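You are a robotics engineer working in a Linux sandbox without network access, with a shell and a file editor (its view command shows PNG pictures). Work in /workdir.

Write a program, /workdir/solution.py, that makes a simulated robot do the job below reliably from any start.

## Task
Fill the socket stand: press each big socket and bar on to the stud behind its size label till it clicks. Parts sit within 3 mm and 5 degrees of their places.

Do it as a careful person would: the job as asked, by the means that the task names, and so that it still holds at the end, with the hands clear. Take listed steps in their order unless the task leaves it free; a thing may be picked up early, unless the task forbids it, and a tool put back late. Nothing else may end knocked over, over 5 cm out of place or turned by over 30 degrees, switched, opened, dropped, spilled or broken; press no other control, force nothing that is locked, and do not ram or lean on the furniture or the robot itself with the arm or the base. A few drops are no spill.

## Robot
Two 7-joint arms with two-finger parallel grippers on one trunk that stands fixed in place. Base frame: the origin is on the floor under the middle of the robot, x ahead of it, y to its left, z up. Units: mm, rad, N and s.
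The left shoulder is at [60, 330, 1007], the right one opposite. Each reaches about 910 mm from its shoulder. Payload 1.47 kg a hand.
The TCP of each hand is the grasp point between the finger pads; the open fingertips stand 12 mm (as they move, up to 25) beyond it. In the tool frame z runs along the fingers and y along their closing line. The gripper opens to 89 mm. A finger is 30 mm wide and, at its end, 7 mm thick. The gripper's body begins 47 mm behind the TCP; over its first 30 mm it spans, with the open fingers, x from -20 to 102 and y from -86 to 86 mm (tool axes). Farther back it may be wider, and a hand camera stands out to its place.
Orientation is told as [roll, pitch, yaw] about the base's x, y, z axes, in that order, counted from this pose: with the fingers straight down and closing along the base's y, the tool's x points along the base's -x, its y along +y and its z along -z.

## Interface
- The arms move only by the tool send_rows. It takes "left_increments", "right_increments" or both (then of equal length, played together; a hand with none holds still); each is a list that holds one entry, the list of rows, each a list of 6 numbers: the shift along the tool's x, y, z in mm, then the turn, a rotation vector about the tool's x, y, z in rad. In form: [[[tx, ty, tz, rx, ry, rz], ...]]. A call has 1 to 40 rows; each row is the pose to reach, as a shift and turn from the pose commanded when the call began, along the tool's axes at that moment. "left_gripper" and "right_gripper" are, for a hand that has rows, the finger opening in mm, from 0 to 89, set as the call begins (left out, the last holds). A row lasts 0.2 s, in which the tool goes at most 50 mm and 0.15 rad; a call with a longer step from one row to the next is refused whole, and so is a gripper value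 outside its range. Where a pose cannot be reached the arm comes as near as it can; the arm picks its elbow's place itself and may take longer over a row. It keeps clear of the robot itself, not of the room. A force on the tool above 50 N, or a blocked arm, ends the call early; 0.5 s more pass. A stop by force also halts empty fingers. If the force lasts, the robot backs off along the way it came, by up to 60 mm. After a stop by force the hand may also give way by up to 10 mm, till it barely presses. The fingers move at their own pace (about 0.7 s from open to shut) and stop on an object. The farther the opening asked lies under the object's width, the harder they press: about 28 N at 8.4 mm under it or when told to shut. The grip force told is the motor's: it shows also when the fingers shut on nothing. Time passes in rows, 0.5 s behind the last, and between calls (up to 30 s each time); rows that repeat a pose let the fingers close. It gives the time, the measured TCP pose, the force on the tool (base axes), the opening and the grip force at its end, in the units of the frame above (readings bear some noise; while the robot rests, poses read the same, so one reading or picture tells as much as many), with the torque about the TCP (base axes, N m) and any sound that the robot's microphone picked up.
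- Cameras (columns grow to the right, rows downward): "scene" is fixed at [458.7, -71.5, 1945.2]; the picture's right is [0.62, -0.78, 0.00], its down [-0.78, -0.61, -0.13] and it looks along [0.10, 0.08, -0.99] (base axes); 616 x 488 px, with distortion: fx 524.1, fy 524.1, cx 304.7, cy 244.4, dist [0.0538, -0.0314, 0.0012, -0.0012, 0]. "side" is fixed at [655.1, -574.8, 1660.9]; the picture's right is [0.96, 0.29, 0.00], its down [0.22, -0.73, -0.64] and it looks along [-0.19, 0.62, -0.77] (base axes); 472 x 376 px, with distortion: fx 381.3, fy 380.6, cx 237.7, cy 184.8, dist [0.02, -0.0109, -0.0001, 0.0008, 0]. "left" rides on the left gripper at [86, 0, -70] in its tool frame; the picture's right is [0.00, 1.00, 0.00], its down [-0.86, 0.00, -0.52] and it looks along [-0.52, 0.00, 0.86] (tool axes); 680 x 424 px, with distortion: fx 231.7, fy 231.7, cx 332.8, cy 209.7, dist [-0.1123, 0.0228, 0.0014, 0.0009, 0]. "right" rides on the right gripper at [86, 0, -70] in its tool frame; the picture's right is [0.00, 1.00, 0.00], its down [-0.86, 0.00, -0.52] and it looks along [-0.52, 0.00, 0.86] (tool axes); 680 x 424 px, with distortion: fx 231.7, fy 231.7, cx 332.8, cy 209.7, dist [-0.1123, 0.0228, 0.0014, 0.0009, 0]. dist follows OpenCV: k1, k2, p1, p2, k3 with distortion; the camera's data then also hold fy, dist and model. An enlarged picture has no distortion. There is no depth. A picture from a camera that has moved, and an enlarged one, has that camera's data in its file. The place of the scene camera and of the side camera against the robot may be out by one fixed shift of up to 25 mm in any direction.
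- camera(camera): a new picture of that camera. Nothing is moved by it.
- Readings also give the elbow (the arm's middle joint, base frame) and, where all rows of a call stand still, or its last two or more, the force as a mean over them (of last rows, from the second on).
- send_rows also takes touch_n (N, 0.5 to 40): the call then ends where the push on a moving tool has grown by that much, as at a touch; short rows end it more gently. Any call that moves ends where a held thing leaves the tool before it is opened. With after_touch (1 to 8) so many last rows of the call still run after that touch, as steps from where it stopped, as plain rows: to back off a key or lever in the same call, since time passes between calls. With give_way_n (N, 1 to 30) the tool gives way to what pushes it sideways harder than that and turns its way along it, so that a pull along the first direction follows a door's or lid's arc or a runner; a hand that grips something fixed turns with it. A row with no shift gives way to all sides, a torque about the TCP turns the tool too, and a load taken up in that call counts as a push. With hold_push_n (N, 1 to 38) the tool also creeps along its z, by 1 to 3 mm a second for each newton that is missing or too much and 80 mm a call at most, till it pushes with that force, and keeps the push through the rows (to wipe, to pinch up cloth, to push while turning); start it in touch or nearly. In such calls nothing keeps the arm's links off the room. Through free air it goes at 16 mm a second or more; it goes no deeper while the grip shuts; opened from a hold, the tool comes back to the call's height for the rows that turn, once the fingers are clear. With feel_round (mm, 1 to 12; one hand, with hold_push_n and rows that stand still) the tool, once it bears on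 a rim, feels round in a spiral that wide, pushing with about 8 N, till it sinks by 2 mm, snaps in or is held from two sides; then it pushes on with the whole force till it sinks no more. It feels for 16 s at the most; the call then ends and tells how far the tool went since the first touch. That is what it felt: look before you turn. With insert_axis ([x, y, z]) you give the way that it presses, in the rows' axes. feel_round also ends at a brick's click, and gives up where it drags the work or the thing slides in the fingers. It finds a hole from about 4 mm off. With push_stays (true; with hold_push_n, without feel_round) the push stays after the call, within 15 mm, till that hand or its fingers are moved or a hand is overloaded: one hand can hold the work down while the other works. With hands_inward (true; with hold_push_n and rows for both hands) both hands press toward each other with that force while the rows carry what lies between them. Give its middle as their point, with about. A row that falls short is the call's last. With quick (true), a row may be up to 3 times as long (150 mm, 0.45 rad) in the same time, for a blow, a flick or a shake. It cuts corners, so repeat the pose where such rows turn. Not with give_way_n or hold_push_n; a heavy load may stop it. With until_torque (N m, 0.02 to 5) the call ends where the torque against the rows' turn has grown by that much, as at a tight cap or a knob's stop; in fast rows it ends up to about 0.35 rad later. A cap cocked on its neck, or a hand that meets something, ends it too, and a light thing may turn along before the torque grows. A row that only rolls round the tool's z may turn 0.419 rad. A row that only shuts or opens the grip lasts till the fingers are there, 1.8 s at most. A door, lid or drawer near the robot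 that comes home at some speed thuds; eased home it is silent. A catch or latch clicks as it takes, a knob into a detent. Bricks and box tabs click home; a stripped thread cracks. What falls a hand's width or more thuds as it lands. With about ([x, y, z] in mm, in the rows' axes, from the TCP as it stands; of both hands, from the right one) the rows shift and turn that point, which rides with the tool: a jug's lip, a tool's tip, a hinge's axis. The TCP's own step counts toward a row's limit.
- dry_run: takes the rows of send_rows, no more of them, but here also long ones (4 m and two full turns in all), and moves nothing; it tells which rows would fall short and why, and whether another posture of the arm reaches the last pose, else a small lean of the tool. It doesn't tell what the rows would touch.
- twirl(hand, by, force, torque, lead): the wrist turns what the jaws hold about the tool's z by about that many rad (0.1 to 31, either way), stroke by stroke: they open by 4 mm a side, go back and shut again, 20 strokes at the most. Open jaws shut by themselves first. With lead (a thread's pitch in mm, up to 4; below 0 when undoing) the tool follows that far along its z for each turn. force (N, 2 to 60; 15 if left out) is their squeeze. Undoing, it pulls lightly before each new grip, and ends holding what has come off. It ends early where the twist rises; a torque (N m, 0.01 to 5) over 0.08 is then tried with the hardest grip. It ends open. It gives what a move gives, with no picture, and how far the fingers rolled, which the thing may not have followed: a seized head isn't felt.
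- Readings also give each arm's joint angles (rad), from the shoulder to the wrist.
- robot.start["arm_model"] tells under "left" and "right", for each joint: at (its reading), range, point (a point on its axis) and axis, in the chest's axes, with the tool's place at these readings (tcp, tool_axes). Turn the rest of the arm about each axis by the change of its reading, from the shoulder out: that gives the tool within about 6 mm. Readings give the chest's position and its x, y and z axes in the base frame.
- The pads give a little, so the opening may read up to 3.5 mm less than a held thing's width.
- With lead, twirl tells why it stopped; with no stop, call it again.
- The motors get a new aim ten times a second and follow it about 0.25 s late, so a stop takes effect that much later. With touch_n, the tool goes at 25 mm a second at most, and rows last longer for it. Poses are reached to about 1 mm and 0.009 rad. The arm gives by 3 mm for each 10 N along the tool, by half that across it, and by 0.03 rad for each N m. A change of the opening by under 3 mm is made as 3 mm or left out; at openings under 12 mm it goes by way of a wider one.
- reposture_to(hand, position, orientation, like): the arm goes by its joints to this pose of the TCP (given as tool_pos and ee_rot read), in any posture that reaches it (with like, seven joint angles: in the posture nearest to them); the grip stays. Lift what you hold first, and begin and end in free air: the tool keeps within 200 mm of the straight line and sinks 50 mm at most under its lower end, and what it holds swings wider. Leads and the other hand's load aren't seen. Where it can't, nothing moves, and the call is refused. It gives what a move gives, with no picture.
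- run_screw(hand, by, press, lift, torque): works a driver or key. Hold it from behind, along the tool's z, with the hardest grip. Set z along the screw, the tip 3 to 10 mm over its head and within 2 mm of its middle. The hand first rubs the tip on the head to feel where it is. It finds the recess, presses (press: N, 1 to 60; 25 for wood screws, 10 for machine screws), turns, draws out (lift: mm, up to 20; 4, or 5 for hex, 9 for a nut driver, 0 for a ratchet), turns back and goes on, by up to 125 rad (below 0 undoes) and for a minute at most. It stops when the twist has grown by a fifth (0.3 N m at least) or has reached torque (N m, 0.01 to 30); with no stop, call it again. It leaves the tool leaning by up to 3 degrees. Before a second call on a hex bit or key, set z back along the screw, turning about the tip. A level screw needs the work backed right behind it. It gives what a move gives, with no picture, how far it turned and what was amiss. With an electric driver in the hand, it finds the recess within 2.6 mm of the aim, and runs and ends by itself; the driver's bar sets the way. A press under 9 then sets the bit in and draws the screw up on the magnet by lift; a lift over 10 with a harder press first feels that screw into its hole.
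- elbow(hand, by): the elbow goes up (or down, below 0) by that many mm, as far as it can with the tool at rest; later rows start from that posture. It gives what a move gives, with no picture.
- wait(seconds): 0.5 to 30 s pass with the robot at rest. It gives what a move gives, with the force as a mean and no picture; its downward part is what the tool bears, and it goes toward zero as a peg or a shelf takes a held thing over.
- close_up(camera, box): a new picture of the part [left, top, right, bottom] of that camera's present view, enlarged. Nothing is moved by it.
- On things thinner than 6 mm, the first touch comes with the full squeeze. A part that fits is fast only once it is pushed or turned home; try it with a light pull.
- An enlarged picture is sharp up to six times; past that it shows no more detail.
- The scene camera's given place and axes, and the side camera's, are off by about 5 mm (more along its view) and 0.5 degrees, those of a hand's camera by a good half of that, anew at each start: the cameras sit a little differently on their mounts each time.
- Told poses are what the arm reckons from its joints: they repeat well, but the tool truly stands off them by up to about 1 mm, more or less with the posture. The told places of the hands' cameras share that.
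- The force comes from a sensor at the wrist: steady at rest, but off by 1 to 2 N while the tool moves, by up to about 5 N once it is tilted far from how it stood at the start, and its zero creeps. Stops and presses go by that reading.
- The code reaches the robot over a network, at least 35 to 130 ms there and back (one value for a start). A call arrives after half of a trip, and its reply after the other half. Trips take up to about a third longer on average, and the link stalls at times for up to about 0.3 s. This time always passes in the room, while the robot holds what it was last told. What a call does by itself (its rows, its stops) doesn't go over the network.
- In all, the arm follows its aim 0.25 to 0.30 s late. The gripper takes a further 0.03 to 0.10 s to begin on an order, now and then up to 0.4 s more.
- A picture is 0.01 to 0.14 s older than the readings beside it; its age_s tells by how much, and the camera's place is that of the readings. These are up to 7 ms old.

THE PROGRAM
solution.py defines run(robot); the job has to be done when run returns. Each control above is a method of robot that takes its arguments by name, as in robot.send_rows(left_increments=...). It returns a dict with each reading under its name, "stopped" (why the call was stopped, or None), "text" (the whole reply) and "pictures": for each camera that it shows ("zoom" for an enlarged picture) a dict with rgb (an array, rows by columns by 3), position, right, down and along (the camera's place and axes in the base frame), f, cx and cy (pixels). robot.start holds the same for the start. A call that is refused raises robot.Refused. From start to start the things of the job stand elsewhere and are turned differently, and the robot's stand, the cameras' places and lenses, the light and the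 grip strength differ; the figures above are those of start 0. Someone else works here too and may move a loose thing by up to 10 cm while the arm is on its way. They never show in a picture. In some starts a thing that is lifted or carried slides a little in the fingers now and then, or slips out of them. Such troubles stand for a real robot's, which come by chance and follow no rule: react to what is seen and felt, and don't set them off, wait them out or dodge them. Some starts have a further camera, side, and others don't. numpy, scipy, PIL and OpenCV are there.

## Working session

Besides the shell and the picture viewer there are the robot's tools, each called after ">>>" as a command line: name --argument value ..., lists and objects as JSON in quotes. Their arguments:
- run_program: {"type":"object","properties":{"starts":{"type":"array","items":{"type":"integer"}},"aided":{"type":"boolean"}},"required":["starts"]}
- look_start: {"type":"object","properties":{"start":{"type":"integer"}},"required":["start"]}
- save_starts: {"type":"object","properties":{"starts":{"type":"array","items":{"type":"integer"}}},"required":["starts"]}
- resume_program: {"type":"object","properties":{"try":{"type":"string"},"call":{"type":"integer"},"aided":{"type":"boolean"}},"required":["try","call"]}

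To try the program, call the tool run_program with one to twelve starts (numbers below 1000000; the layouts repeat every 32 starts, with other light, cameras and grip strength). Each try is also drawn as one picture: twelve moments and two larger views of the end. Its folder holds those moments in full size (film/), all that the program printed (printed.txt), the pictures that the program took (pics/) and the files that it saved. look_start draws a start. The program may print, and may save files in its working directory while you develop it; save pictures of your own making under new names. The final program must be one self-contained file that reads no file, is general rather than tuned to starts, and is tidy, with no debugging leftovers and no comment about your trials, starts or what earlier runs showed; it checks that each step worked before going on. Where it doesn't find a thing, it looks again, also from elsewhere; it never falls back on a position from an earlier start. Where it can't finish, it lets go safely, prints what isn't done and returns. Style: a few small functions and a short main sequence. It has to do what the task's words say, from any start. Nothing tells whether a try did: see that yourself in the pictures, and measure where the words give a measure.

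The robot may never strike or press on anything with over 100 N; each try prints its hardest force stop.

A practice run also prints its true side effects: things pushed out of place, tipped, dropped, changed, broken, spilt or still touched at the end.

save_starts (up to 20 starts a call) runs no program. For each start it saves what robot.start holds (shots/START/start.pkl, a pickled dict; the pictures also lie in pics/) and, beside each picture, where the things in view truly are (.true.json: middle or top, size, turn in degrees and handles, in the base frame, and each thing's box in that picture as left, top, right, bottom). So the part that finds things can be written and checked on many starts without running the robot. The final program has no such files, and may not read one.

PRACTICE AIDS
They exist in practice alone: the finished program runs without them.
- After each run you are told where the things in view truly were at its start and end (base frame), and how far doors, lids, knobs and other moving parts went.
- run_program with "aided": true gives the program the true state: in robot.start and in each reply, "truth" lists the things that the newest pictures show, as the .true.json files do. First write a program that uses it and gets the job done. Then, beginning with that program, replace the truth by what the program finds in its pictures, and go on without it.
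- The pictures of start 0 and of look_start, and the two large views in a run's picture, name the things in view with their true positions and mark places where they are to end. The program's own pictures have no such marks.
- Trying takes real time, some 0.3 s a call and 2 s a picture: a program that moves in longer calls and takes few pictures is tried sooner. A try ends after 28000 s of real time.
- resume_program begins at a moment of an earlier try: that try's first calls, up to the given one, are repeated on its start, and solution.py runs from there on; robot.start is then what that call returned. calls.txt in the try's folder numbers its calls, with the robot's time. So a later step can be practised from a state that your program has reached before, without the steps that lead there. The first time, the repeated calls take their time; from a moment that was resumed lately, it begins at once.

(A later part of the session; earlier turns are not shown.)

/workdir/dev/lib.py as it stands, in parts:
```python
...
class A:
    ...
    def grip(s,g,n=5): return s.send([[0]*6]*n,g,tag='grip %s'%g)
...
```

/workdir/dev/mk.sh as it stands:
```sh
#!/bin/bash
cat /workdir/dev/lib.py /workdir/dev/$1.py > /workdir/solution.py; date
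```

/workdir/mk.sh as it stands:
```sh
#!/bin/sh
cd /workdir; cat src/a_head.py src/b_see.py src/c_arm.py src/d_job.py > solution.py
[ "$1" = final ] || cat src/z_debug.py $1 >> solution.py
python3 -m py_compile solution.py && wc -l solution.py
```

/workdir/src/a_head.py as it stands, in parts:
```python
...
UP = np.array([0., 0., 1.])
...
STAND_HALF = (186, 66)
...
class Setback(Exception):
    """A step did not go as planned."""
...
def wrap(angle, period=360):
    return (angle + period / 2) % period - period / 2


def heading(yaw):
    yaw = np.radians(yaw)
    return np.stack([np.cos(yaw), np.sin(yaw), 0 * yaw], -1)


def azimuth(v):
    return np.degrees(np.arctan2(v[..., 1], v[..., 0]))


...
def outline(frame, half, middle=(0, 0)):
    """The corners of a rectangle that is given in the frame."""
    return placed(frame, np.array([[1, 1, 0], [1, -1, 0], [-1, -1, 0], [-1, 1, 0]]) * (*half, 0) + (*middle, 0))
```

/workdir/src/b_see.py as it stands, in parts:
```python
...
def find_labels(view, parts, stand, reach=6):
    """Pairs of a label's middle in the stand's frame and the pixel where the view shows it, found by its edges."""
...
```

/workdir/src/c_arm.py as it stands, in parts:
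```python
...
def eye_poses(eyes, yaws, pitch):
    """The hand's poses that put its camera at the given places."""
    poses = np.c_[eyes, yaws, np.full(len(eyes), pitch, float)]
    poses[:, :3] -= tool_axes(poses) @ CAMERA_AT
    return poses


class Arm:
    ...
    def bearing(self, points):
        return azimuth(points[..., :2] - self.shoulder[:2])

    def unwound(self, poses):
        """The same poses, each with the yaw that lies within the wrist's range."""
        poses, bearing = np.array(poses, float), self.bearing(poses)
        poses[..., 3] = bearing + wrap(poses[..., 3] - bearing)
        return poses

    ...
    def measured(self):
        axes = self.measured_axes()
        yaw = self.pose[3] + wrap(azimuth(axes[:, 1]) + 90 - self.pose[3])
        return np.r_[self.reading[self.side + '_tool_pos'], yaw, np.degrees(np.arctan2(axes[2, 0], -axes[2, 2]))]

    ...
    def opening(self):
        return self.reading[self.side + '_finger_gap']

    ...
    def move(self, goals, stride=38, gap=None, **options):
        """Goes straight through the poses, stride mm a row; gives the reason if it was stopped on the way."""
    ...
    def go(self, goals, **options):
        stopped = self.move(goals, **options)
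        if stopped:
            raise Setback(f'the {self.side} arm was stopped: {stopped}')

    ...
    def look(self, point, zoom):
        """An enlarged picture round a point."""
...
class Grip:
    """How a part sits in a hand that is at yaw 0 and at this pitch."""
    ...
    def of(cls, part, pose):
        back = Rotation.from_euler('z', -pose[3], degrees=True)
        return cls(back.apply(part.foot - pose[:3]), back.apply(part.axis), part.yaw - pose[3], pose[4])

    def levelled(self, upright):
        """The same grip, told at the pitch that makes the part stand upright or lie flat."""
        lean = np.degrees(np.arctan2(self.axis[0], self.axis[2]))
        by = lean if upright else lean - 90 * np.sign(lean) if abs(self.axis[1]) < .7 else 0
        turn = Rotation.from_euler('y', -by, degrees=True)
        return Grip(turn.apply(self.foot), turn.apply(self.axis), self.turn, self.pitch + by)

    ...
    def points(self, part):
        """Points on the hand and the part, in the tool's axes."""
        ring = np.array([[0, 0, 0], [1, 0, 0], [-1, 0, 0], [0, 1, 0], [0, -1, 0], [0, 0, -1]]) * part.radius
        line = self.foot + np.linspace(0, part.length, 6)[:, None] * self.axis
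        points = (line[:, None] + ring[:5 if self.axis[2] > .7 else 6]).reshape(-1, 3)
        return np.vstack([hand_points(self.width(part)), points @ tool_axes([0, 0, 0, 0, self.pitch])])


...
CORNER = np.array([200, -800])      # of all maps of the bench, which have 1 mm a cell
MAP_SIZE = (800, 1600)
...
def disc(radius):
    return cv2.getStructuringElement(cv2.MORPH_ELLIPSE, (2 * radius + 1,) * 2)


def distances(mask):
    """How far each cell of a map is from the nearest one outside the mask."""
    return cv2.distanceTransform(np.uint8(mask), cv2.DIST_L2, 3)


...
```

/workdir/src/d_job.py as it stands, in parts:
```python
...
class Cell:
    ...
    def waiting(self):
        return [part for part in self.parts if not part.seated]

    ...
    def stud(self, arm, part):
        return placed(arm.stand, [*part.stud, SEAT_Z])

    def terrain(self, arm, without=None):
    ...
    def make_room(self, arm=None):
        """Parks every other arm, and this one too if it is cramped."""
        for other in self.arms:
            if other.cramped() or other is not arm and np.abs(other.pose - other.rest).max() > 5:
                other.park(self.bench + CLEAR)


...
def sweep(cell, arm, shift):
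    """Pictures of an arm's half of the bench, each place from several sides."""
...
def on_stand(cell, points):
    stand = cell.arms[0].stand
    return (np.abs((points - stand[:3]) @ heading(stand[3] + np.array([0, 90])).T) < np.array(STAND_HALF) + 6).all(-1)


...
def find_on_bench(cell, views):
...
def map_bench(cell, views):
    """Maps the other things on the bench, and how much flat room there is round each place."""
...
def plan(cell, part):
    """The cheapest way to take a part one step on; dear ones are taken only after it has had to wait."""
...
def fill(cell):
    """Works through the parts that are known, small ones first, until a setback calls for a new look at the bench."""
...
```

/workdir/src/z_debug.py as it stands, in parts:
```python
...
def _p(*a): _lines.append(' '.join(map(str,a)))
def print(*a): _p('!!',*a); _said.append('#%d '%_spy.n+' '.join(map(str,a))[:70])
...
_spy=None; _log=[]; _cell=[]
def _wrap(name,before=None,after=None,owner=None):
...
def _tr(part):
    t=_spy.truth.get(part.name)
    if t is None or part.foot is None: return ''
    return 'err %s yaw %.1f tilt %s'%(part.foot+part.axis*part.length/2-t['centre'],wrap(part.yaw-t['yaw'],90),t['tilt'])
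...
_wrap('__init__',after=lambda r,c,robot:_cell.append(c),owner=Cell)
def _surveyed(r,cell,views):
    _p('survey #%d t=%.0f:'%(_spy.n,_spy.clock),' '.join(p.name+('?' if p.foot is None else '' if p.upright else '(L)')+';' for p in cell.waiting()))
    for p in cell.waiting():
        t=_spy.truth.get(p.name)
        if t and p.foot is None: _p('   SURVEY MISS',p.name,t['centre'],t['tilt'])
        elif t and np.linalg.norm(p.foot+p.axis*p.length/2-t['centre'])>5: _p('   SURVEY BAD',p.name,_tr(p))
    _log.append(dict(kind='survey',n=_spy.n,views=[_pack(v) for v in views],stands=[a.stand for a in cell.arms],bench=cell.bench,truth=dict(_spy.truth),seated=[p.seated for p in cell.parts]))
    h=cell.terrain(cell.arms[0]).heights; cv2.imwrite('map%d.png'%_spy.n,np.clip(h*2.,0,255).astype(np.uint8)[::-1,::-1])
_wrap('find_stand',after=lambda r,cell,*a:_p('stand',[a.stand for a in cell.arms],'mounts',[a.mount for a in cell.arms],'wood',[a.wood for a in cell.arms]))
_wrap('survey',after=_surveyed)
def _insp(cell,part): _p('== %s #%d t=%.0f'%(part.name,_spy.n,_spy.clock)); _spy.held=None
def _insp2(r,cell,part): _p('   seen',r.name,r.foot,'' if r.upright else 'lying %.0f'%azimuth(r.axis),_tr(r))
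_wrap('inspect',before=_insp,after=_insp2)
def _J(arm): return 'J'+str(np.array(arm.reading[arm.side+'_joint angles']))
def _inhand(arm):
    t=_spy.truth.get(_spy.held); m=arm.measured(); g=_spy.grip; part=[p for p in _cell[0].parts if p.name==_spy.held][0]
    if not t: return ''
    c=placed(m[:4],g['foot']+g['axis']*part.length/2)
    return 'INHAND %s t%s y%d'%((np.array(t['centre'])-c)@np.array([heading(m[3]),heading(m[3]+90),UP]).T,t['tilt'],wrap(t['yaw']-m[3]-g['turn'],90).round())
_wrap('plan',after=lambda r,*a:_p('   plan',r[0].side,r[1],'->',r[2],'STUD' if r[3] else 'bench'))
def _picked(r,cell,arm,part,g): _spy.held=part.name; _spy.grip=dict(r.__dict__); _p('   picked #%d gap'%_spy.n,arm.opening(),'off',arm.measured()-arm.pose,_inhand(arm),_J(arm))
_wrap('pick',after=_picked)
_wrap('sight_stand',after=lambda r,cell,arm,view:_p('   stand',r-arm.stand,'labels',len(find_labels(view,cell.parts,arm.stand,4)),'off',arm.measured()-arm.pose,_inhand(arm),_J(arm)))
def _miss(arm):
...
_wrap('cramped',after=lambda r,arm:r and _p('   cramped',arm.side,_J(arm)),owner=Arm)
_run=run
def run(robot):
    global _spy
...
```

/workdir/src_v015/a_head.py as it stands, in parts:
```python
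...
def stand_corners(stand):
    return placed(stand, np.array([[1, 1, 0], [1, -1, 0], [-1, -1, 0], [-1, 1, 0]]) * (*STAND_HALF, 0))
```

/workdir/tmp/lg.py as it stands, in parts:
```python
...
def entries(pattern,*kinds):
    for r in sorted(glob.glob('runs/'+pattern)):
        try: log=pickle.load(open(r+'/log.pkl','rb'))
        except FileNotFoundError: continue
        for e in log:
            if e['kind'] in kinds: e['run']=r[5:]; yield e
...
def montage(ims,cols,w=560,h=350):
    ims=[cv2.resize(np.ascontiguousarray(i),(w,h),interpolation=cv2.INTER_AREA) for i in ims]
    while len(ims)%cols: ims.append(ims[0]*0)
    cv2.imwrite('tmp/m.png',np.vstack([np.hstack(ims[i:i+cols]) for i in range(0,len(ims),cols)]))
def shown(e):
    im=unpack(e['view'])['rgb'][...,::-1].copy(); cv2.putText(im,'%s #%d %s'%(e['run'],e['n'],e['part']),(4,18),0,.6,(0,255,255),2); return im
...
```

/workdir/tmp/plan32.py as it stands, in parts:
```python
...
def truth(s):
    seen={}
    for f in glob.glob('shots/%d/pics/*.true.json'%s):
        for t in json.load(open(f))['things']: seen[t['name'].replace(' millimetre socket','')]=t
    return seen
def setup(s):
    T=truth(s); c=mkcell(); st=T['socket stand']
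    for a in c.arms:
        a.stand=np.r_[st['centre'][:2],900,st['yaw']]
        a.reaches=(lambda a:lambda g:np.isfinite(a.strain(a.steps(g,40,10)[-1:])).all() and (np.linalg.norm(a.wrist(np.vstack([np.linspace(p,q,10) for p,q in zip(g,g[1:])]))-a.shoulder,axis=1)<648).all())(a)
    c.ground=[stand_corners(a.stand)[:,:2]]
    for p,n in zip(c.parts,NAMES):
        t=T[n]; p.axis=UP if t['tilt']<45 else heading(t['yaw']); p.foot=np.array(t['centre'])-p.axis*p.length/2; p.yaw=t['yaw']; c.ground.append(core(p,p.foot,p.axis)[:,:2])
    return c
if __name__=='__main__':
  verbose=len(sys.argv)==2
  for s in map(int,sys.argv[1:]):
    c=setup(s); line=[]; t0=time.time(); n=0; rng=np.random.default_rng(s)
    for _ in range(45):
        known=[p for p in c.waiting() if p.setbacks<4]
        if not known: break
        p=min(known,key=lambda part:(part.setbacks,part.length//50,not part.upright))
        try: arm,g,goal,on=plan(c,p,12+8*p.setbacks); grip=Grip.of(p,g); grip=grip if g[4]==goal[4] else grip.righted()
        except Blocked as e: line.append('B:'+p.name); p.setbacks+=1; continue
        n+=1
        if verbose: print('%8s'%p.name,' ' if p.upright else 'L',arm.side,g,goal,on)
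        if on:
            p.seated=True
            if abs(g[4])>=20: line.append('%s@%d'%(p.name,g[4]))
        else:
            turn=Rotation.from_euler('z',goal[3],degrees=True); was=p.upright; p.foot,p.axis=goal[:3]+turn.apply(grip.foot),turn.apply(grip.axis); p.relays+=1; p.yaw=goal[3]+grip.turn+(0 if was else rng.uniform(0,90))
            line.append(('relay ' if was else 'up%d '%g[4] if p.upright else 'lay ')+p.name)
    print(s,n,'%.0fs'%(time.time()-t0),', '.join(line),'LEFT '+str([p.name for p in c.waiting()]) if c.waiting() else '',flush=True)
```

```bash
cd /workdir && python3 - <<'E'
def sub(f,a,b):
    s=open(f).read(); assert s.count(a)==1,(f,s.count(a),a); open(f,'w').write(s.replace(a,b))
Z='src/z_debug.py'
sub(Z,"def _surveyed(r,cell,views):\n","def _surveyed(r,cell,views):\n")
sub(Z,"_wrap('survey',after=_surveyed)","_wrap('map_bench',after=_surveyed)")
sub(Z,"p.name+('?' if p.foot is None else","p.name+('?' if p.foot is None else '(ASTRAY)' if p.astray else")
sub(Z,"def _insp(cell,part): _p('== %s #%d t=%.0f'%(part.name,_spy.n,_spy.clock)); _spy.held=None","def _insp(cell,part): _p('== %s #%d t=%.0f'%(part.name,_spy.n,_spy.clock),'ASTRAY %s %s %s'%(part.foot,part.axis*100,_tr(part)) if part.astray else ''); _spy.held=None")
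sub(Z,"_wrap('inspect',before=_insp,after=_insp2)","_wrap('inspect',after=_insp2); _wrap('advance',before=_insp)")
sub(Z,"_p('   plan',r[0].side,r[1],'->',r[2],'STUD' if r[3] else 'bench')","_p('   plan',r.arm.side,r.grasp,'->',r.goal,r.step,'cost %.0f'%r.cost)")
sub(Z,"after=lambda r,cell,arm,view:_p('   stand',r-arm.stand,'labels',len(find_labels(view,cell.parts,arm.stand,4)),'off',arm.measured()-arm.pose,_inhand(arm),_J(arm))","after=lambda r,cell,arm,views,reach:_p('   stand',r-arm.stand,'labels',len(find_labels(views[0],cell.parts,arm.stand,4)),'off',arm.measured()-arm.pose,len(views)==1 and _inhand(arm),_J(arm))")
sub(Z,"_wrap('find_stand',","_wrap('survey',before=lambda cell:setattr(_spy,'held',None))\n_wrap('find_stand',")
sub(Z,"_run=run\n","_plan=plan\ndef plan(cell,part):\n    try: return _plan(cell,part)\n    except Blocked: _p('   BLOCKED',part.name); _said.append('B '+part.name); raise\n_run=run\n")
sub('tmp/plan32.py',"    c.ground=[stand_corners(a.stand)[:,:2]]\n","    c.ground=[outline(a.stand,STAND_HALF)[:,:2]]; c.clutter=np.zeros(MAP_SIZE,np.uint8)\n")
sub('tmp/plan32.py',"    return c\n","    top=cv2.fillConvexPoly(np.zeros(MAP_SIZE,np.uint8),cv2.convexHull(np.int32(np.vstack(c.ground)-CORNER)[:,::-1].copy()),1); c.room=distances(cv2.dilate(top,disc(35)))-16\n    return c\n")
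s=open('tmp/plan32.py').read(); s=s[:s.index("if __name__")]+'''if __name__=='__main__':
  import off
  verbose=len(sys.argv)==2
  for s in map(int,sys.argv[1:]):
    c=setup(s); line=[]; t0=time.time(); rng=np.random.default_rng(s); n=[0]
    def advance(c,p):
        try: w=plan(c,p)
        except Blocked: line.append('B:'+p.name); raise
        g,goal=w.grasp,w.goal; grip=Grip.of(p,g).levelled(w.step!='lay'); n[0]+=1
        if verbose: print('%8s'%p.name,' ' if p.upright else 'L',w.arm.side,g,goal,w.step,w.cost)
        if w.step=='seat':
            p.seated=True
            if abs(g[4])>=20: line.append('%s@%d'%(p.name,g[4]))
        else:
            turn=Rotation.from_euler('z',goal[3],degrees=True); was=p.upright; p.foot,p.axis=goal[:3]+turn.apply(grip.foot),turn.apply(grip.axis); p.relays=p.relays+1 if was==p.upright else 0; p.yaw=goal[3]+grip.turn+(0 if was else rng.uniform(0,90))
            line.append(('relay ' if was else 'up%d '%g[4] if p.upright else 'lay%d '%wrap(g[3]-azimuth(p.axis)-g[3]+goal[3]).round())+p.name)
    off.advance=advance; off.fill(c)
    print(s,n[0],'%.0fs'%(time.time()-t0),', '.join(line),'LEFT '+str([p.name for p in c.waiting()]) if c.waiting() else '',flush=True)
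'''; open('tmp/plan32.py','w').write(s)
E
cat > tmp/exp_drop.py <<'E'

_rng=None; _dropped={}
_carry=carry
def carry(cell,arm,part,grip,goal):
    global _rng
    if _rng is None: _rng=np.random.default_rng(int(abs(arm.stand[0])*100)); _dropped['at']=int(_rng.integers(3)); _dropped['n']=0
    if _sys._getframe(1).f_code.co_name=='seat' and part.name not in _dropped:
        _dropped[part.name]=False; _dropped['n']+=1
        if _dropped['n']%3==_dropped['at']:
            route=cell.terrain(arm,part).route(arm,arm.pose,goal,grip.points(part)); way=np.linspace(route[0],route[1],100)
            way=way[on_stand(cell,way[:,:3])]; at=way[_rng.integers(len(way))]
            arm.go([route[0],at],stride=20); _p('   DROP',part.name,at); arm.move(at,gap=arm.opening()+10); _dropped[part.name]=True
            raise Setback('dropped '+part.name)
    _carry(cell,arm,part,grip,goal)
if not globals().get('_RESCUE'):
  def find_astray(cell,views): pass
  def survey(cell):
    views=[v for arm in cell.arms[::-1] for v in sweep(cell,arm,(0,0))]; _spy.held=None; cell.first_views=cell.first_views or views
    for part in cell.parts: part.foot,part.axis=cell.stud(cell.arms[0],part) if part.seated else None,UP
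    find_on_bench(cell,views); map_bench(cell,views)
    for part in cell.waiting():
        c=np.array(_spy.truth[part.name]['centre'])
        if _dropped.get(part.name) and (on_stand(cell,c) or part.foot is None):
            part.foot=None; t=_spy.truth[part.name]
            cv2.circle(cell.clutter,np.int32(c[:2]-CORNER)[::-1].tolist(),int(part.length/2*np.sin(np.radians(t['tilt']))+5+part.radius*(t['tilt']<30)),int(t['foot_top_z'][1]-900),-1)
            if part.setbacks<50:
                part.setbacks=50; arm=min(cell.arms,key=lambda arm:np.linalg.norm(arm.shoulder-c)); cell.make_room(arm); _spy.held=part.name
                _p('   STRAY',part.name,(c-arm.stand[:3])@np.array([heading(arm.stand[3]),heading(arm.stand[3]+90),UP]).T,t['tilt'])
                for turn in (180,60,-60,0):
                    eye=c+(100*heading(arm.bearing(c)+turn) if turn else 0)+270*UP
                    arm.go(eye_poses([eye],[arm.bearing(eye)],30-15*np.cos(np.radians(turn)))[0],gap=89); arm.look(c,3.2)
                _spy.held=None
    if all(p.foot is None or p.setbacks>=8 for p in cell.waiting()): raise KeyError('done')
E
./mk.sh tmp/exp_drop.py; timeout 500 python3 tmp/plan32.py 8 9 11 12 17 26
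```

```text
1368 solution.pyTraceback (most recent call last):
  File "/workdir/tmp/plan32.py", line 33, in <module>
    off.advance=advance; off.fill(c)
                         ~~~~~~~~^^^
  File "<string>", line 1204, in fill
  File "/workdir/tmp/plan32.py", line 23, in advance
    try: w=plan(c,p)
           ~~~~^^^^^
  File "<string>", line 1037, in plan
  File "<string>", line 988, in bench_pose
  File "<string>", line 419, in unwound
  File "<string>", line 415, in bearing
TypeError: list indices must be integers or slices, not tuple
```

```bash
cd /workdir && python3 - <<'E'
def sub(f,a,b):
    s=open(f).read(); assert s.count(a)==1,(f,s.count(a),a); open(f,'w').write(s.replace(a,b))
sub('src/c_arm.py',"        poses, bearing = np.array(poses, float), self.bearing(poses)\n","        poses = np.array(poses, float)\n        bearing = self.bearing(poses)\n")
E
./mk.sh tmp/exp_drop.py; (timeout 550 python3 tmp/plan32.py $(seq 0 15) > tmp/p1.txt 2>&1 &); timeout 550 python3 tmp/plan32.py $(seq 16 31) > tmp/p2.txt 2>&1; sleep 20; cat tmp/p1.txt tmp/p2.txt | cut -c1-220
```

```text
1369 solution.py
0 18 2s 13@20, lay-180 14, up-30 14, 13 deep@30, 24 deep@20, bar 75@20, up-30 19 deep, bar 125@20 
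1 17 2s up-30 15, up-30 17, 13 deep@20, bar 125@20 
2 20 3s up60 10, lay0 12, up-30 12, up-30 13, 13 deep@30, up60 bar 75, bar 125@20 
3 18 2s lay-180 13, up-30 13, up-30 14, 13 deep@30 
4 20 3s lay180 22, up-30 22, 13 deep@30, lay-180 17 deep, up-30 17 deep, up-30 bar 75, bar 125@20 
5 20 3s up60 14, up-30 19, 13 deep@20, up-30 19 deep, lay0 bar 75, up-30 bar 75 
6 19 2s up60 14, lay0 19, up-30 19, B:13 deep, bar 75@30, bar 125@20, relay 13 deep 
7 21 3s lay-180 14, up60 14, 13 deep@30, lay-180 17 deep, up60 17 deep, lay0 bar 75, up-30 bar 75 
8 22 3s lay-90 12, up-30 12, lay-180 22, up60 22, up-30 19 deep, lay-180 bar 75, up-30 bar 75 
9 20 3s 13@20, up-30 10, up-30 17, relay 13 deep, 24 deep@20, lay0 bar 75, up-30 bar 75, bar 75@20, bar 125@20 
10 16 2s 10@20, up-30 13 deep 
11 16 2s up-30 19, 13 deep@30, 24 deep@20, bar 125@20 
12 21 3s 13@20, lay0 10, up-30 10, lay-90 14, up-30 14, 14@20, up-30 19, B:13 deep, 21 deep@20, 24 deep@20, relay 13 deep, 13 deep@20 
13 19 2s up-30 13, lay-180 17, up-30 17, 13 deep@30, up60 21 deep, bar 125@20 
14 24 4s lay0 10, up-30 10, lay0 12, up-30 12, lay90 19, up-30 19, 13 deep@20, up-30 21 deep, lay0 bar 75, up-30 bar 75 
15 19 2s lay-180 12, up-30 12, lay-180 17, up-30 17, 13 deep@30, 24 deep@20 
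16 22 4s up-30 13, up60 19, lay180 17 deep, up-30 17 deep, lay-180 19 deep, up-30 19 deep, up-30 bar 75 
17 18 2s 17@20, 13 deep@20, up-30 24 deep, up60 bar 75, B:bar 125, relay bar 125, bar 125@20 
18 21 3s lay0 15, up-30 15, lay0 22, up-30 22, 13 deep@30, 24 deep@20, lay0 bar 75, up-30 bar 75 
19 19 3s lay0 10, up-30 10, 13 deep@20, up-30 19 deep, up60 24 deep, bar 125@20 
20 19 3s B:15, lay-180 22, up60 22, 13 deep@30, 24 deep@20, up-30 19 deep, up60 15 
21 22 3s up60 13, up60 15, lay0 17, up-30 17, 13 deep@20, lay-180 19 deep, up60 19 deep, up60 bar 75 
22 19 2s 22@20, up-30 13, up-30 17, 13 deep@30, 21 deep@20, 24 deep@20, lay0 bar 75, up-30 bar 75 
23 19 3s up-30 15, lay0 13 deep, up-30 13 deep, 13 deep@20, up-30 24 deep 
24 22 3s up60 15, lay180 13 deep, up-30 13 deep, up-30 19 deep, up-30 24 deep, lay-180 bar 75, up60 bar 75 
25 19 2s up-30 12, 13 deep@20, lay-180 17 deep, up-30 17 deep, up-30 19 deep 
26 18 2s 13 deep@30, up-30 19 deep, lay-180 21 deep, up60 21 deep 
27 21 3s up60 12, lay0 13 deep, up-30 13 deep, up-30 24 deep, lay0 bar 75, up-30 bar 75, bar 125@20 
28 19 3s up-30 12, up-30 17, lay-180 17 deep, up-30 17 deep 
29 18 2s up-30 13, lay-180 22, up-30 22, 13 deep@20 
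30 19 3s up-30 13, 13 deep@20, up60 21 deep, lay180 24 deep, up60 24 deep 
31 21 3s lay0 15, up-30 15, lay0 13 deep, up-30 13 deep, lay180 21 deep, up60 21 deep 
```

>>> run_program --starts '[12,13,14,15,16,17]' --aided true

```text
start 12: the program did not end by itself; ended at 188 s after 130 calls; force stops 0; side effects: none; picture: runs/018_start12/film.png
truly, at the start (base frame, mm): socket stand middle [633.0, 70.0, 916.0], turned -90.0 degrees; short ten millimetre socket middle [626.0, 294.0, 911.0], turned 70.0 degrees; short twelve millimetre socket middle [534.0, 377.0, 919.0], turned -100.0 degrees; short thirteen millimetre socket middle [628.0, -268.0, 919.0], turned -87.0 degrees; short fourteen millimetre socket middle [647.0, -142.0, 911.0], turned -175.0 degrees; short fifteen millimetre socket middle [535.0, -123.0, 919.0], turned -94.0 degrees; short seventeen millimetre socket middle [633.0, -200.0, 919.0], turned -143.0 degrees; short nineteen millimetre socket middle [556.0, 309.0, 913.0], turned 38.0 degrees; short twenty-two millimetre socket middle [654.0, 355.0, 919.0], turned -77.0 degrees; deep thirteen millimetre socket middle [807.0, -129.0, 938.0], turned -67.0 degrees; deep seventeen millimetre socket middle [682.0, 302.0, 938.0], turned -54.0 degrees; deep nineteen millimetre socket middle [642.0, 420.0, 938.0], turned -116.0 degrees; deep twenty-one millimetre socket middle [754.0, 328.0, 938.0], turned -71.0 degrees; deep twenty-four millimetre socket middle [739.0, 412.0, 938.0], turned -81.0 degrees; short half-inch bar middle [735.0, -206.0, 937.0], turned -89.0 degrees; long half-inch bar middle [681.0, -230.0, 962.0], turned -106.0 degrees
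truly, at the end (base frame, mm): socket stand middle [633.0, 70.0, 916.0], turned -90.0 degrees; short ten millimetre socket middle [626.0, 294.0, 911.0], turned 70.0 degrees; short twelve millimetre socket middle [617.0, 351.0, 919.0], turned -82.0 degrees; short thirteen millimetre socket middle [628.0, -268.0, 919.0], turned -87.0 degrees; short fourteen millimetre socket middle [647.0, -142.0, 911.0], turned -175.0 degrees; short fifteen millimetre socket middle [535.0, -123.0, 919.0], turned -94.0 degrees; short seventeen millimetre socket middle [633.0, -200.0, 919.0], turned -143.0 degrees; short nineteen millimetre socket middle [556.0, 309.0, 913.0], turned 38.0 degrees; short twenty-two millimetre socket middle [654.0, 355.0, 919.0], turned -77.0 degrees; deep thirteen millimetre socket middle [807.0, -129.0, 938.0], turned -67.0 degrees; deep seventeen millimetre socket middle [682.0, 302.0, 938.0], turned -54.0 degrees; deep nineteen millimetre socket middle [642.0, 420.0, 938.0], turned -116.0 degrees; deep twenty-one millimetre socket middle [754.0, 328.0, 938.0], turned -71.0 degrees; deep twenty-four millimetre socket middle [739.0, 412.0, 938.0], turned -81.0 degrees; short half-inch bar middle [735.0, -206.0, 937.0], turned -89.0 degrees; long half-inch bar middle [681.0, -230.0, 962.0], turned -106.0 degrees

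start 13: the program ran to its end; ended at 1708 s after 963 calls; force stops 1, the hardest at 50 N; side effects: ss short14 on the floor; ss deep24 on the floor; picture: runs/018_start13/film.png
truly, at the start (base frame, mm): socket stand middle [587.0, 108.0, 916.0], turned -90.0 degrees; short ten millimetre socket middle [603.0, 342.0, 919.0], turned -78.0 degrees; short twelve millimetre socket middle [503.0, 404.0, 919.0], turned -95.0 degrees; short thirteen millimetre socket middle [516.0, -157.0, 911.0], turned 90.0 degrees; short fourteen millimetre socket middle [571.0, -128.0, 919.0], turned -130.0 degrees; short fifteen millimetre socket middle [487.0, -94.0, 919.0], turned -107.0 degrees; short seventeen millimetre socket middle [652.0, -199.0, 912.0], turned 112.0 degrees; short nineteen millimetre socket middle [524.0, 341.0, 919.0], turned -72.0 degrees; short twenty-two millimetre socket middle [575.0, 436.0, 919.0], turned -87.0 degrees; deep thirteen millimetre socket middle [679.0, -147.0, 938.0], turned -129.0 degrees; deep seventeen millimetre socket middle [648.0, 435.0, 938.0], turned -91.0 degrees; deep nineteen millimetre socket middle [511.0, 452.0, 938.0], turned -89.0 degrees; deep twenty-one millimetre socket middle [672.0, 341.0, 914.0], turned 112.0 degrees; deep twenty-four millimetre socket middle [644.0, 487.0, 938.0], turned -107.0 degrees; short half-inch bar middle [649.0, -260.0, 937.0], turned -90.0 degrees; long half-inch bar middle [744.0, -70.0, 962.0], turned -106.0 degrees
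truly, at the end (base frame, mm): socket stand middle [587.0, 108.0, 916.0], turned -90.0 degrees; short ten millimetre socket middle [561.0, 261.0, 939.0], turned -179.0 degrees; short twelve millimetre socket middle [561.0, 217.0, 939.0], turned -88.0 degrees; short thirteen millimetre socket middle [561.0, 173.0, 939.0], turned -89.0 degrees; short fourteen millimetre socket middle [266.0, -249.0, 11.0], turned 9.0 degrees; short fifteen millimetre socket middle [562.0, 85.0, 939.0], turned -91.0 degrees; short seventeen millimetre socket middle [562.0, 42.0, 939.0], turned -91.0 degrees; short nineteen millimetre socket middle [562.0, -3.0, 939.0], turned -89.0 degrees; short twenty-two millimetre socket middle [602.0, 147.0, 926.0], turned -162.0 degrees; deep thirteen millimetre socket middle [629.0, 258.0, 958.0], turned -91.0 degrees; deep seventeen millimetre socket middle [629.0, 208.0, 959.0], turned 179.0 degrees; deep nineteen millimetre socket middle [629.0, 157.0, 959.0], turned -180.0 degrees; deep twenty-one millimetre socket middle [629.0, 108.0, 958.0], turned 178.0 degrees; deep twenty-four millimetre socket middle [464.0, 398.0, 16.0], turned 78.0 degrees; short half-inch bar middle [630.0, 8.0, 958.0], turned -90.0 degrees; long half-inch bar middle [630.0, -42.0, 983.0], turned -89.0 degrees
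#133 dropped 14 | #182 the right arm was stopped: out of reach | #288 dropped 22 | #444 dropped 13 deep | #548 dropped 24 deep | #593 the left arm was stopped: stopped in row 8 (left hand): the force on t | press 13 deep True | press 21 deep True | #820 dropped bar 125 | CRASH    if all(p.foot is None or p.setbacks>=8 for p in cell.waiting()): raise KeyError('done')
                                                                     ^^^^^^^^^^^^^^^^^^^^^^
KeyError: 'done'
 | VERDICT 14 [-294. -379. -928.] t90; 22 [ 42. 193. -13.] t90; 24 deep [-164.  340. -942.] t90 | calls 963 pics 240 clock 1704 cpu 155 elbow 1130

start 14: the program ran to its end; ended at 1557 s after 872 calls; force stops 0; side effects: none; picture: runs/018_start14/film.png
truly, at the start (base frame, mm): socket stand middle [513.0, 112.0, 916.0], turned -91.0 degrees; short ten millimetre socket middle [640.0, 228.0, 911.0], turned -18.0 degrees; short twelve millimetre socket middle [504.0, 401.0, 911.0], turned 77.0 degrees; short thirteen millimetre socket middle [464.0, -171.0, 919.0], turned -117.0 degrees; short fourteen millimetre socket middle [658.0, 17.0, 919.0], turned -80.0 degrees; short fifteen millimetre socket middle [479.0, -114.0, 919.0], turned -127.0 degrees; short seventeen millimetre socket middle [619.0, -111.0, 919.0], turned -141.0 degrees; short nineteen millimetre socket middle [473.0, 335.0, 913.0], turned -9.0 degrees; short twenty-two millimetre socket middle [572.0, 405.0, 919.0], turned -94.0 degrees; deep thirteen millimetre socket middle [680.0, -74.0, 938.0], turned -71.0 degrees; deep seventeen millimetre socket middle [560.0, 461.0, 938.0], turned -96.0 degrees; deep nineteen millimetre socket middle [509.0, 515.0, 938.0], turned -125.0 degrees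; deep twenty-one millimetre socket middle [633.0, 335.0, 914.0], turned -50.0 degrees; deep twenty-four millimetre socket middle [633.0, 476.0, 938.0], turned -55.0 degrees; short half-inch bar middle [733.0, -241.0, 910.0], turned -68.0 degrees; long half-inch bar middle [618.0, -174.0, 962.0], turned -60.0 degrees
truly, at the end (base frame, mm): socket stand middle [513.0, 112.0, 916.0], turned -91.0 degrees; short ten millimetre socket middle [489.0, 266.0, 939.0], turned 90.0 degrees; short twelve millimetre socket middle [488.0, 222.0, 939.0], turned 88.0 degrees; short thirteen millimetre socket middle [487.0, 178.0, 939.0], turned -91.0 degrees; short fourteen millimetre socket middle [528.0, 137.0, 922.0], turned -12.0 degrees; short fifteen millimetre socket middle [486.0, 90.0, 939.0], turned -91.0 degrees; short seventeen millimetre socket middle [486.0, 46.0, 939.0], turned -89.0 degrees; short nineteen millimetre socket middle [489.0, -20.0, 939.0], turned 80.0 degrees; short twenty-two millimetre socket middle [524.0, 38.0, 928.0], turned -107.0 degrees; deep thirteen millimetre socket middle [556.0, 261.0, 959.0], turned -93.0 degrees; deep seventeen millimetre socket middle [556.0, 212.0, 959.0], turned 180.0 degrees; deep nineteen millimetre socket middle [553.0, 187.0, 958.0], turned 155.0 degrees; deep twenty-one millimetre socket middle [555.0, 112.0, 959.0], turned 89.0 degrees; deep twenty-four millimetre socket middle [554.0, 61.0, 959.0], turned -92.0 degrees; short half-inch bar middle [505.0, -83.0, 917.0], turned 38.0 degrees; long half-inch bar middle [553.0, -39.0, 983.0], turned -1.0 degrees
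#109 14 is gone | #167 dropped 14 | #282 dropped 22 | #483 dropped 19 | #598 dropped 19 deep | #749 dropped bar 75 | CRASH    if all(p.foot is None or p.setbacks>=8 for p in cell.waiting()): raise KeyError('done')
                                                                     ^^^^^^^^^^^^^^^^^^^^^^
KeyError: 'done'
 | VERDICT 14 [ 41.   3. -17.] t90; 19 [  5. -22.   0.] t0; 22 [ 40.  80. -11.] t82; 19 deep [-2. 26. -0.] t3; bar 75 [-48. -94. -40.] t108 | calls 872 pics 232 clock 1552 cpu 137 elbow 1155

start 15: the program ran to its end; ended at 3082 s after 1809 calls; force stops 0; side effects: ss short14 on the floor; ss short22 on the floor; picture: runs/018_start15/film.png
truly, at the start (base frame, mm): socket stand middle [602.0, 27.0, 916.0], turned -93.0 degrees; short ten millimetre socket middle [494.0, 208.0, 919.0], turned -91.0 degrees; short twelve millimetre socket middle [492.0, 313.0, 911.0], turned 103.0 degrees; short thirteen millimetre socket middle [489.0, -306.0, 919.0], turned -82.0 degrees; short fourteen millimetre socket middle [560.0, -199.0, 919.0], turned -95.0 degrees; short fifteen millimetre socket middle [506.0, -222.0, 919.0], turned -121.0 degrees; short seventeen millimetre socket middle [543.0, -326.0, 912.0], turned 166.0 degrees; short nineteen millimetre socket middle [538.0, 249.0, 919.0], turned -100.0 degrees; short twenty-two millimetre socket middle [559.0, 309.0, 919.0], turned -99.0 degrees; deep thirteen millimetre socket middle [756.0, -176.0, 938.0], turned -95.0 degrees; deep seventeen millimetre socket middle [684.0, 331.0, 938.0], turned -92.0 degrees; deep nineteen millimetre socket middle [531.0, 378.0, 938.0], turned -83.0 degrees; deep twenty-one millimetre socket middle [665.0, 254.0, 938.0],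 turned -84.0 degrees; deep twenty-four millimetre socket middle [624.0, 361.0, 938.0], turned -91.0 degrees; short half-inch bar middle [649.0, -300.0, 937.0], turned -92.0 degrees; long half-inch bar middle [642.0, -261.0, 962.0], turned -84.0 degrees
truly, at the end (base frame, mm): socket stand middle [602.0, 27.0, 916.0], turned -93.0 degrees; short ten millimetre socket middle [585.0, 182.0, 939.0], turned -92.0 degrees; short twelve millimetre socket middle [583.0, 138.0, 939.0], turned 175.0 degrees; short thirteen millimetre socket middle [580.0, 94.0, 939.0], turned -3.0 degrees; short fourteen millimetre socket middle [259.0, -30.0, 11.0], turned -67.0 degrees; short fifteen millimetre socket middle [575.0, 7.0, 939.0], turned -94.0 degrees; short seventeen millimetre socket middle [572.0, -37.0, 939.0], turned -93.0 degrees; short nineteen millimetre socket middle [570.0, -82.0, 940.0], turned -93.0 degrees; short twenty-two millimetre socket middle [253.0, -401.0, 19.0], turned 150.0 degrees; deep thirteen millimetre socket middle [736.0, 114.0, 911.0], turned -177.0 degrees; deep seventeen millimetre socket middle [650.0, 124.0, 959.0], turned -91.0 degrees; deep nineteen millimetre socket middle [647.0, 74.0, 958.0], turned 176.0 degrees; deep twenty-one millimetre socket middle [946.0, -28.0, 914.0], turned 149.0 degrees; deep twenty-four millimetre socket middle [641.0, -25.0, 958.0], turned -95.0 degrees; short half-inch bar middle [638.0, -75.0, 958.0], turned -93.0 degrees; long half-inch bar middle [635.0, -125.0, 983.0], turned 86.0 degrees
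B 13 deep | B 21 deep | B 13 deep | B 21 deep | B 13 deep | B 21 deep | B 13 deep | B 21 deep | B 21 deep | CRASH    if all(p.foot is None or p.setbacks>=8 for p in cell.waiting()): raise KeyError('done')
                                                                     ^^^^^^^^^^^^^^^^^^^^^^
KeyError: 'done'
 | VERDICT 14 [-317.  -80. -928.] t90; 19 [ 0. -1.  1.] t3; 22 [-314. -276. -920.] t180; 13 deep [ 85. -61. -48.] t90; 21 deep [303. -53. -44.] t90 | calls 1809 pics 414 clock 3078 cpu 201 elbow 1125

start 16: the program ran to its end; ended at 1616 s after 917 calls; force stops 0; side effects: none; picture: runs/018_start16/film.png
truly, at the start (base frame, mm): socket stand middle [494.0, -35.0, 916.0], turned -88.0 degrees; short ten millimetre socket middle [505.0, 215.0, 919.0], turned -54.0 degrees; short twelve millimetre socket middle [384.0, 205.0, 919.0], turned -105.0 degrees; short thirteen millimetre socket middle [444.0, -313.0, 911.0], turned -77.0 degrees; short fourteen millimetre socket middle [494.0, -305.0, 919.0], turned -86.0 degrees; short fifteen millimetre socket middle [400.0, -256.0, 919.0], turned -133.0 degrees; short seventeen millimetre socket middle [602.0, -190.0, 919.0], turned -110.0 degrees; short nineteen millimetre socket middle [433.0, 210.0, 913.0], turned 78.0 degrees; short twenty-two millimetre socket middle [484.0, 279.0, 919.0], turned -95.0 degrees; deep thirteen millimetre socket middle [552.0, -281.0, 938.0], turned -123.0 degrees; deep seventeen millimetre socket middle [581.0, 253.0, 912.0], turned -167.0 degrees; deep nineteen millimetre socket middle [446.0, 350.0, 913.0], turned 162.0 degrees; deep twenty-one millimetre socket middle [562.0, 186.0, 938.0], turned -81.0 degrees; deep twenty-four millimetre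 socket middle [575.0, 340.0, 938.0], turned -106.0 degrees; short half-inch bar middle [546.0, -378.0, 910.0], turned 105.0 degrees; long half-inch bar middle [634.0, -263.0, 962.0], turned -93.0 degrees
truly, at the end (base frame, mm): socket stand middle [494.0, -35.0, 916.0], turned -88.0 degrees; short ten millimetre socket middle [461.0, 118.0, 939.0], turned -87.0 degrees; short twelve millimetre socket middle [463.0, 74.0, 939.0], turned -177.0 degrees; short thirteen millimetre socket middle [465.0, 30.0, 939.0], turned 1.0 degrees; short fourteen millimetre socket middle [500.0, -183.0, 922.0], turned 17.0 degrees; short fifteen millimetre socket middle [469.0, -58.0, 939.0], turned -87.0 degrees; short seventeen millimetre socket middle [471.0, -102.0, 939.0], turned 2.0 degrees; short nineteen millimetre socket middle [473.0, -146.0, 939.0], turned -176.0 degrees; short twenty-two millimetre socket middle [501.0, -69.0, 930.0], turned -103.0 degrees; deep thirteen millimetre socket middle [530.0, 117.0, 959.0], turned 1.0 degrees; deep seventeen millimetre socket middle [534.0, 92.0, 954.0], turned 123.0 degrees; deep nineteen millimetre socket middle [534.0, 17.0, 958.0], turned 4.0 degrees; deep twenty-one millimetre socket middle [536.0, -33.0, 958.0], turned -87.0 degrees; deep twenty-four millimetre socket middle [538.0, -83.0, 959.0], turned -177.0 degrees; short half-inch bar middle [540.0, -133.0, 958.0], turned 2.0 degrees; long half-inch bar middle [542.0, -183.0, 983.0], turned -87.0 degrees
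#124 dropped 14 | #237 dropped 22 | #409 dropped 13 deep | press 13 deep True | #601 dropped 17 deep | press 19 deep True | #768 dropped bar 125 | press bar 125 True | CRASH    if all(p.foot is None or p.setbacks>=8 for p in cell.waiting()): raise KeyError('done')
                                                                     ^^^^^^^^^^^^^^^^^^^^^^
KeyError: 'done'
 | VERDICT 14 [  33. -169.  -17.] t90; 22 [ 28. 121.  -9.] t105; 17 deep [ 2. 26. -4.] t0 | calls 917 pics 214 clock 1612 cpu 140 elbow 1155

start 17: the program did not end by itself; ended at 261 s after 156 calls; force stops 0; side effects: none; picture: runs/018_start17/film.png
truly, at the start (base frame, mm): socket stand middle [595.0, 119.0, 916.0], turned 87.0 degrees; short ten millimetre socket middle [567.0, 375.0, 919.0], turned -52.0 degrees; short twelve millimetre socket middle [497.0, 444.0, 919.0], turned -95.0 degrees; short thirteen millimetre socket middle [523.0, -188.0, 919.0], turned -121.0 degrees; short fourteen millimetre socket middle [480.0, -129.0, 919.0], turned -111.0 degrees; short fifteen millimetre socket middle [524.0, -116.0, 919.0], turned -105.0 degrees; short seventeen millimetre socket middle [653.0, -114.0, 919.0], turned -113.0 degrees; short nineteen millimetre socket middle [502.0, 339.0, 919.0], turned -100.0 degrees; short twenty-two millimetre socket middle [567.0, 435.0, 919.0], turned -121.0 degrees; deep thirteen millimetre socket middle [737.0, 8.0, 938.0], turned -112.0 degrees; deep seventeen millimetre socket middle [664.0, 411.0, 938.0], turned -84.0 degrees; deep nineteen millimetre socket middle [656.0, 465.0, 938.0], turned -97.0 degrees; deep twenty-one millimetre socket middle [646.0, 359.0, 938.0], turned -86.0 degrees; deep twenty-four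 millimetre socket middle [571.0, 519.0, 916.0], turned -3.0 degrees; short half-inch bar middle [628.0, -196.0, 910.0], turned -95.0 degrees; long half-inch bar middle [767.0, -56.0, 962.0], turned -86.0 degrees
truly, at the end (base frame, mm): socket stand middle [595.0, 119.0, 916.0], turned 87.0 degrees; short ten millimetre socket middle [613.0, -36.0, 939.0], turned -93.0 degrees; short twelve millimetre socket middle [616.0, 22.0, 938.0], turned 169.0 degrees; short thirteen millimetre socket middle [523.0, -188.0, 919.0], turned -121.0 degrees; short fourteen millimetre socket middle [480.0, -129.0, 919.0], turned -111.0 degrees; short fifteen millimetre socket middle [524.0, -116.0, 919.0], turned -105.0 degrees; short seventeen millimetre socket middle [653.0, -114.0, 919.0], turned -113.0 degrees; short nineteen millimetre socket middle [502.0, 339.0, 919.0], turned -100.0 degrees; short twenty-two millimetre socket middle [567.0, 435.0, 919.0], turned -121.0 degrees; deep thirteen millimetre socket middle [737.0, 8.0, 938.0], turned -112.0 degrees; deep seventeen millimetre socket middle [664.0, 411.0, 938.0], turned -84.0 degrees; deep nineteen millimetre socket middle [656.0, 465.0, 938.0], turned -97.0 degrees; deep twenty-one millimetre socket middle [646.0, 359.0, 938.0], turned -86.0 degrees; deep twenty-four millimetre socket middle [571.0, 519.0, 916.0], turned -3.0 degrees; short half-inch bar middle [628.0, -196.0, 910.0], turned -95.0 degrees; long half-inch bar middle [767.0, -56.0, 962.0], turned -86.0 degrees
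```

```bash
cd /workdir && free -m; cat /sys/fs/cgroup/memory.max /sys/fs/cgroup/memory.peak 2>/dev/null; cat /sys/fs/cgroup/memory.events 2>/dev/null; tail -3 runs/018_start12/printed.txt; tail -2 runs/018_start12/calls.txt | cut -c1-200; grep -h -E "DROP|STRAY" runs/018_start1[3-6]/dbg.txt | cut -c1-90; cat > tmp/s2.py <<'E'
import sys; sys.path.insert(0,'tmp'); from lg import *
ims=[]; seen=set()
for e in entries('018_start*','survey'):
    if 'view' in e and (e['run'],e['part']) not in seen: seen.add((e['run'],e['part'])); ims.append(shown(e))
print(len(ims)); montage(ims,4,380,237)
E
python3 tmp/s2.py
```

```text
               total        used        free      shared  buff/cache   available
Mem:            3984         336        3652          13         223        3647
Swap:              0           0           0
129 187.4 s elbow
130 187.5 s close_up
   DROP 14 [563.7  80.9 991.8  57.4  10. ]
   STRAY 14 [ 356.6 -323.5 -890. ] 90
   DROP 22 [ 566.4  157.3 1016.7  -28.9    0. ]
   STRAY 22 [-42.1  13.9  27.4] 90
   DROP 13 deep [ 650.9   69.1 1030.9  -18.7   30. ]
   DROP 24 deep [ 636.4  277.9 1094.6   -5.5   10. ]
   STRAY 24 deep [-291.8 -121.7 -882.6] 90
   DROP bar 125 [ 658.1  -48.4 1062.3   33.    20. ]
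   DROP 14 [501.1 110.9 992.6 -55.3  10. ]
   STRAY 14 [-24.6  15.   22.5] 90
   DROP 22 [ 499.7   40.3 1017.   -58.1    0. ]
   STRAY 22 [71.4 14.2 28.5] 82
   DROP 19 [489.8 -23.6 993.   59.3   0. ]
   STRAY 19 [132.4 -24.9  38.7] 0
   DROP 19 deep [ 551.7  183.5 1095.2  -48.3    0. ]
   STRAY 19 deep [-75.9  39.4  58.5] 3
   DROP bar 75 [ 545.6  -43.4 1017.3   57.7    0. ]
   STRAY bar 75 [195.2  -8.2  16.7] 108
   DROP 14 [ 572.   -29.5 1002.7   56.3    0. ]
   STRAY 14 [  78.7 -339.9 -889.4] 90
   DROP 22 [ 564.7  -80.8 1016.6  -52.8   10. ]
   STRAY 22 [111.8 -30.3  76.6] 0
   DROP 13 deep [ 658.7  157.2 1031.2   40.9   30. ]
   DROP 21 deep [ 646.5   66.8 1095.3  -58.2   10. ]
   DROP bar 125 [ 636.7 -154.8 1061.9    8.4   10. ]
   DROP 14 [ 480.8 -155.   992.2   20.8    0. ]
   STRAY 14 [148.2  -1.4  21.8] 90
   DROP 22 [ 475.8  -61.3 1017.2  -45.5   10. ]
   STRAY 22 [35.3  4.3 29.8] 105
   DROP 13 deep [ 532.5   76.5 1030.9   41.4   10. ]
   DROP 17 deep [ 531.8   90.2 1095.2  -37.1    0. ]
   STRAY 17 deep [-124.4   45.4   54.7] 0
   DROP bar 125 [ 558.5 -196.7 1062.4   14.9    0. ]
10
```

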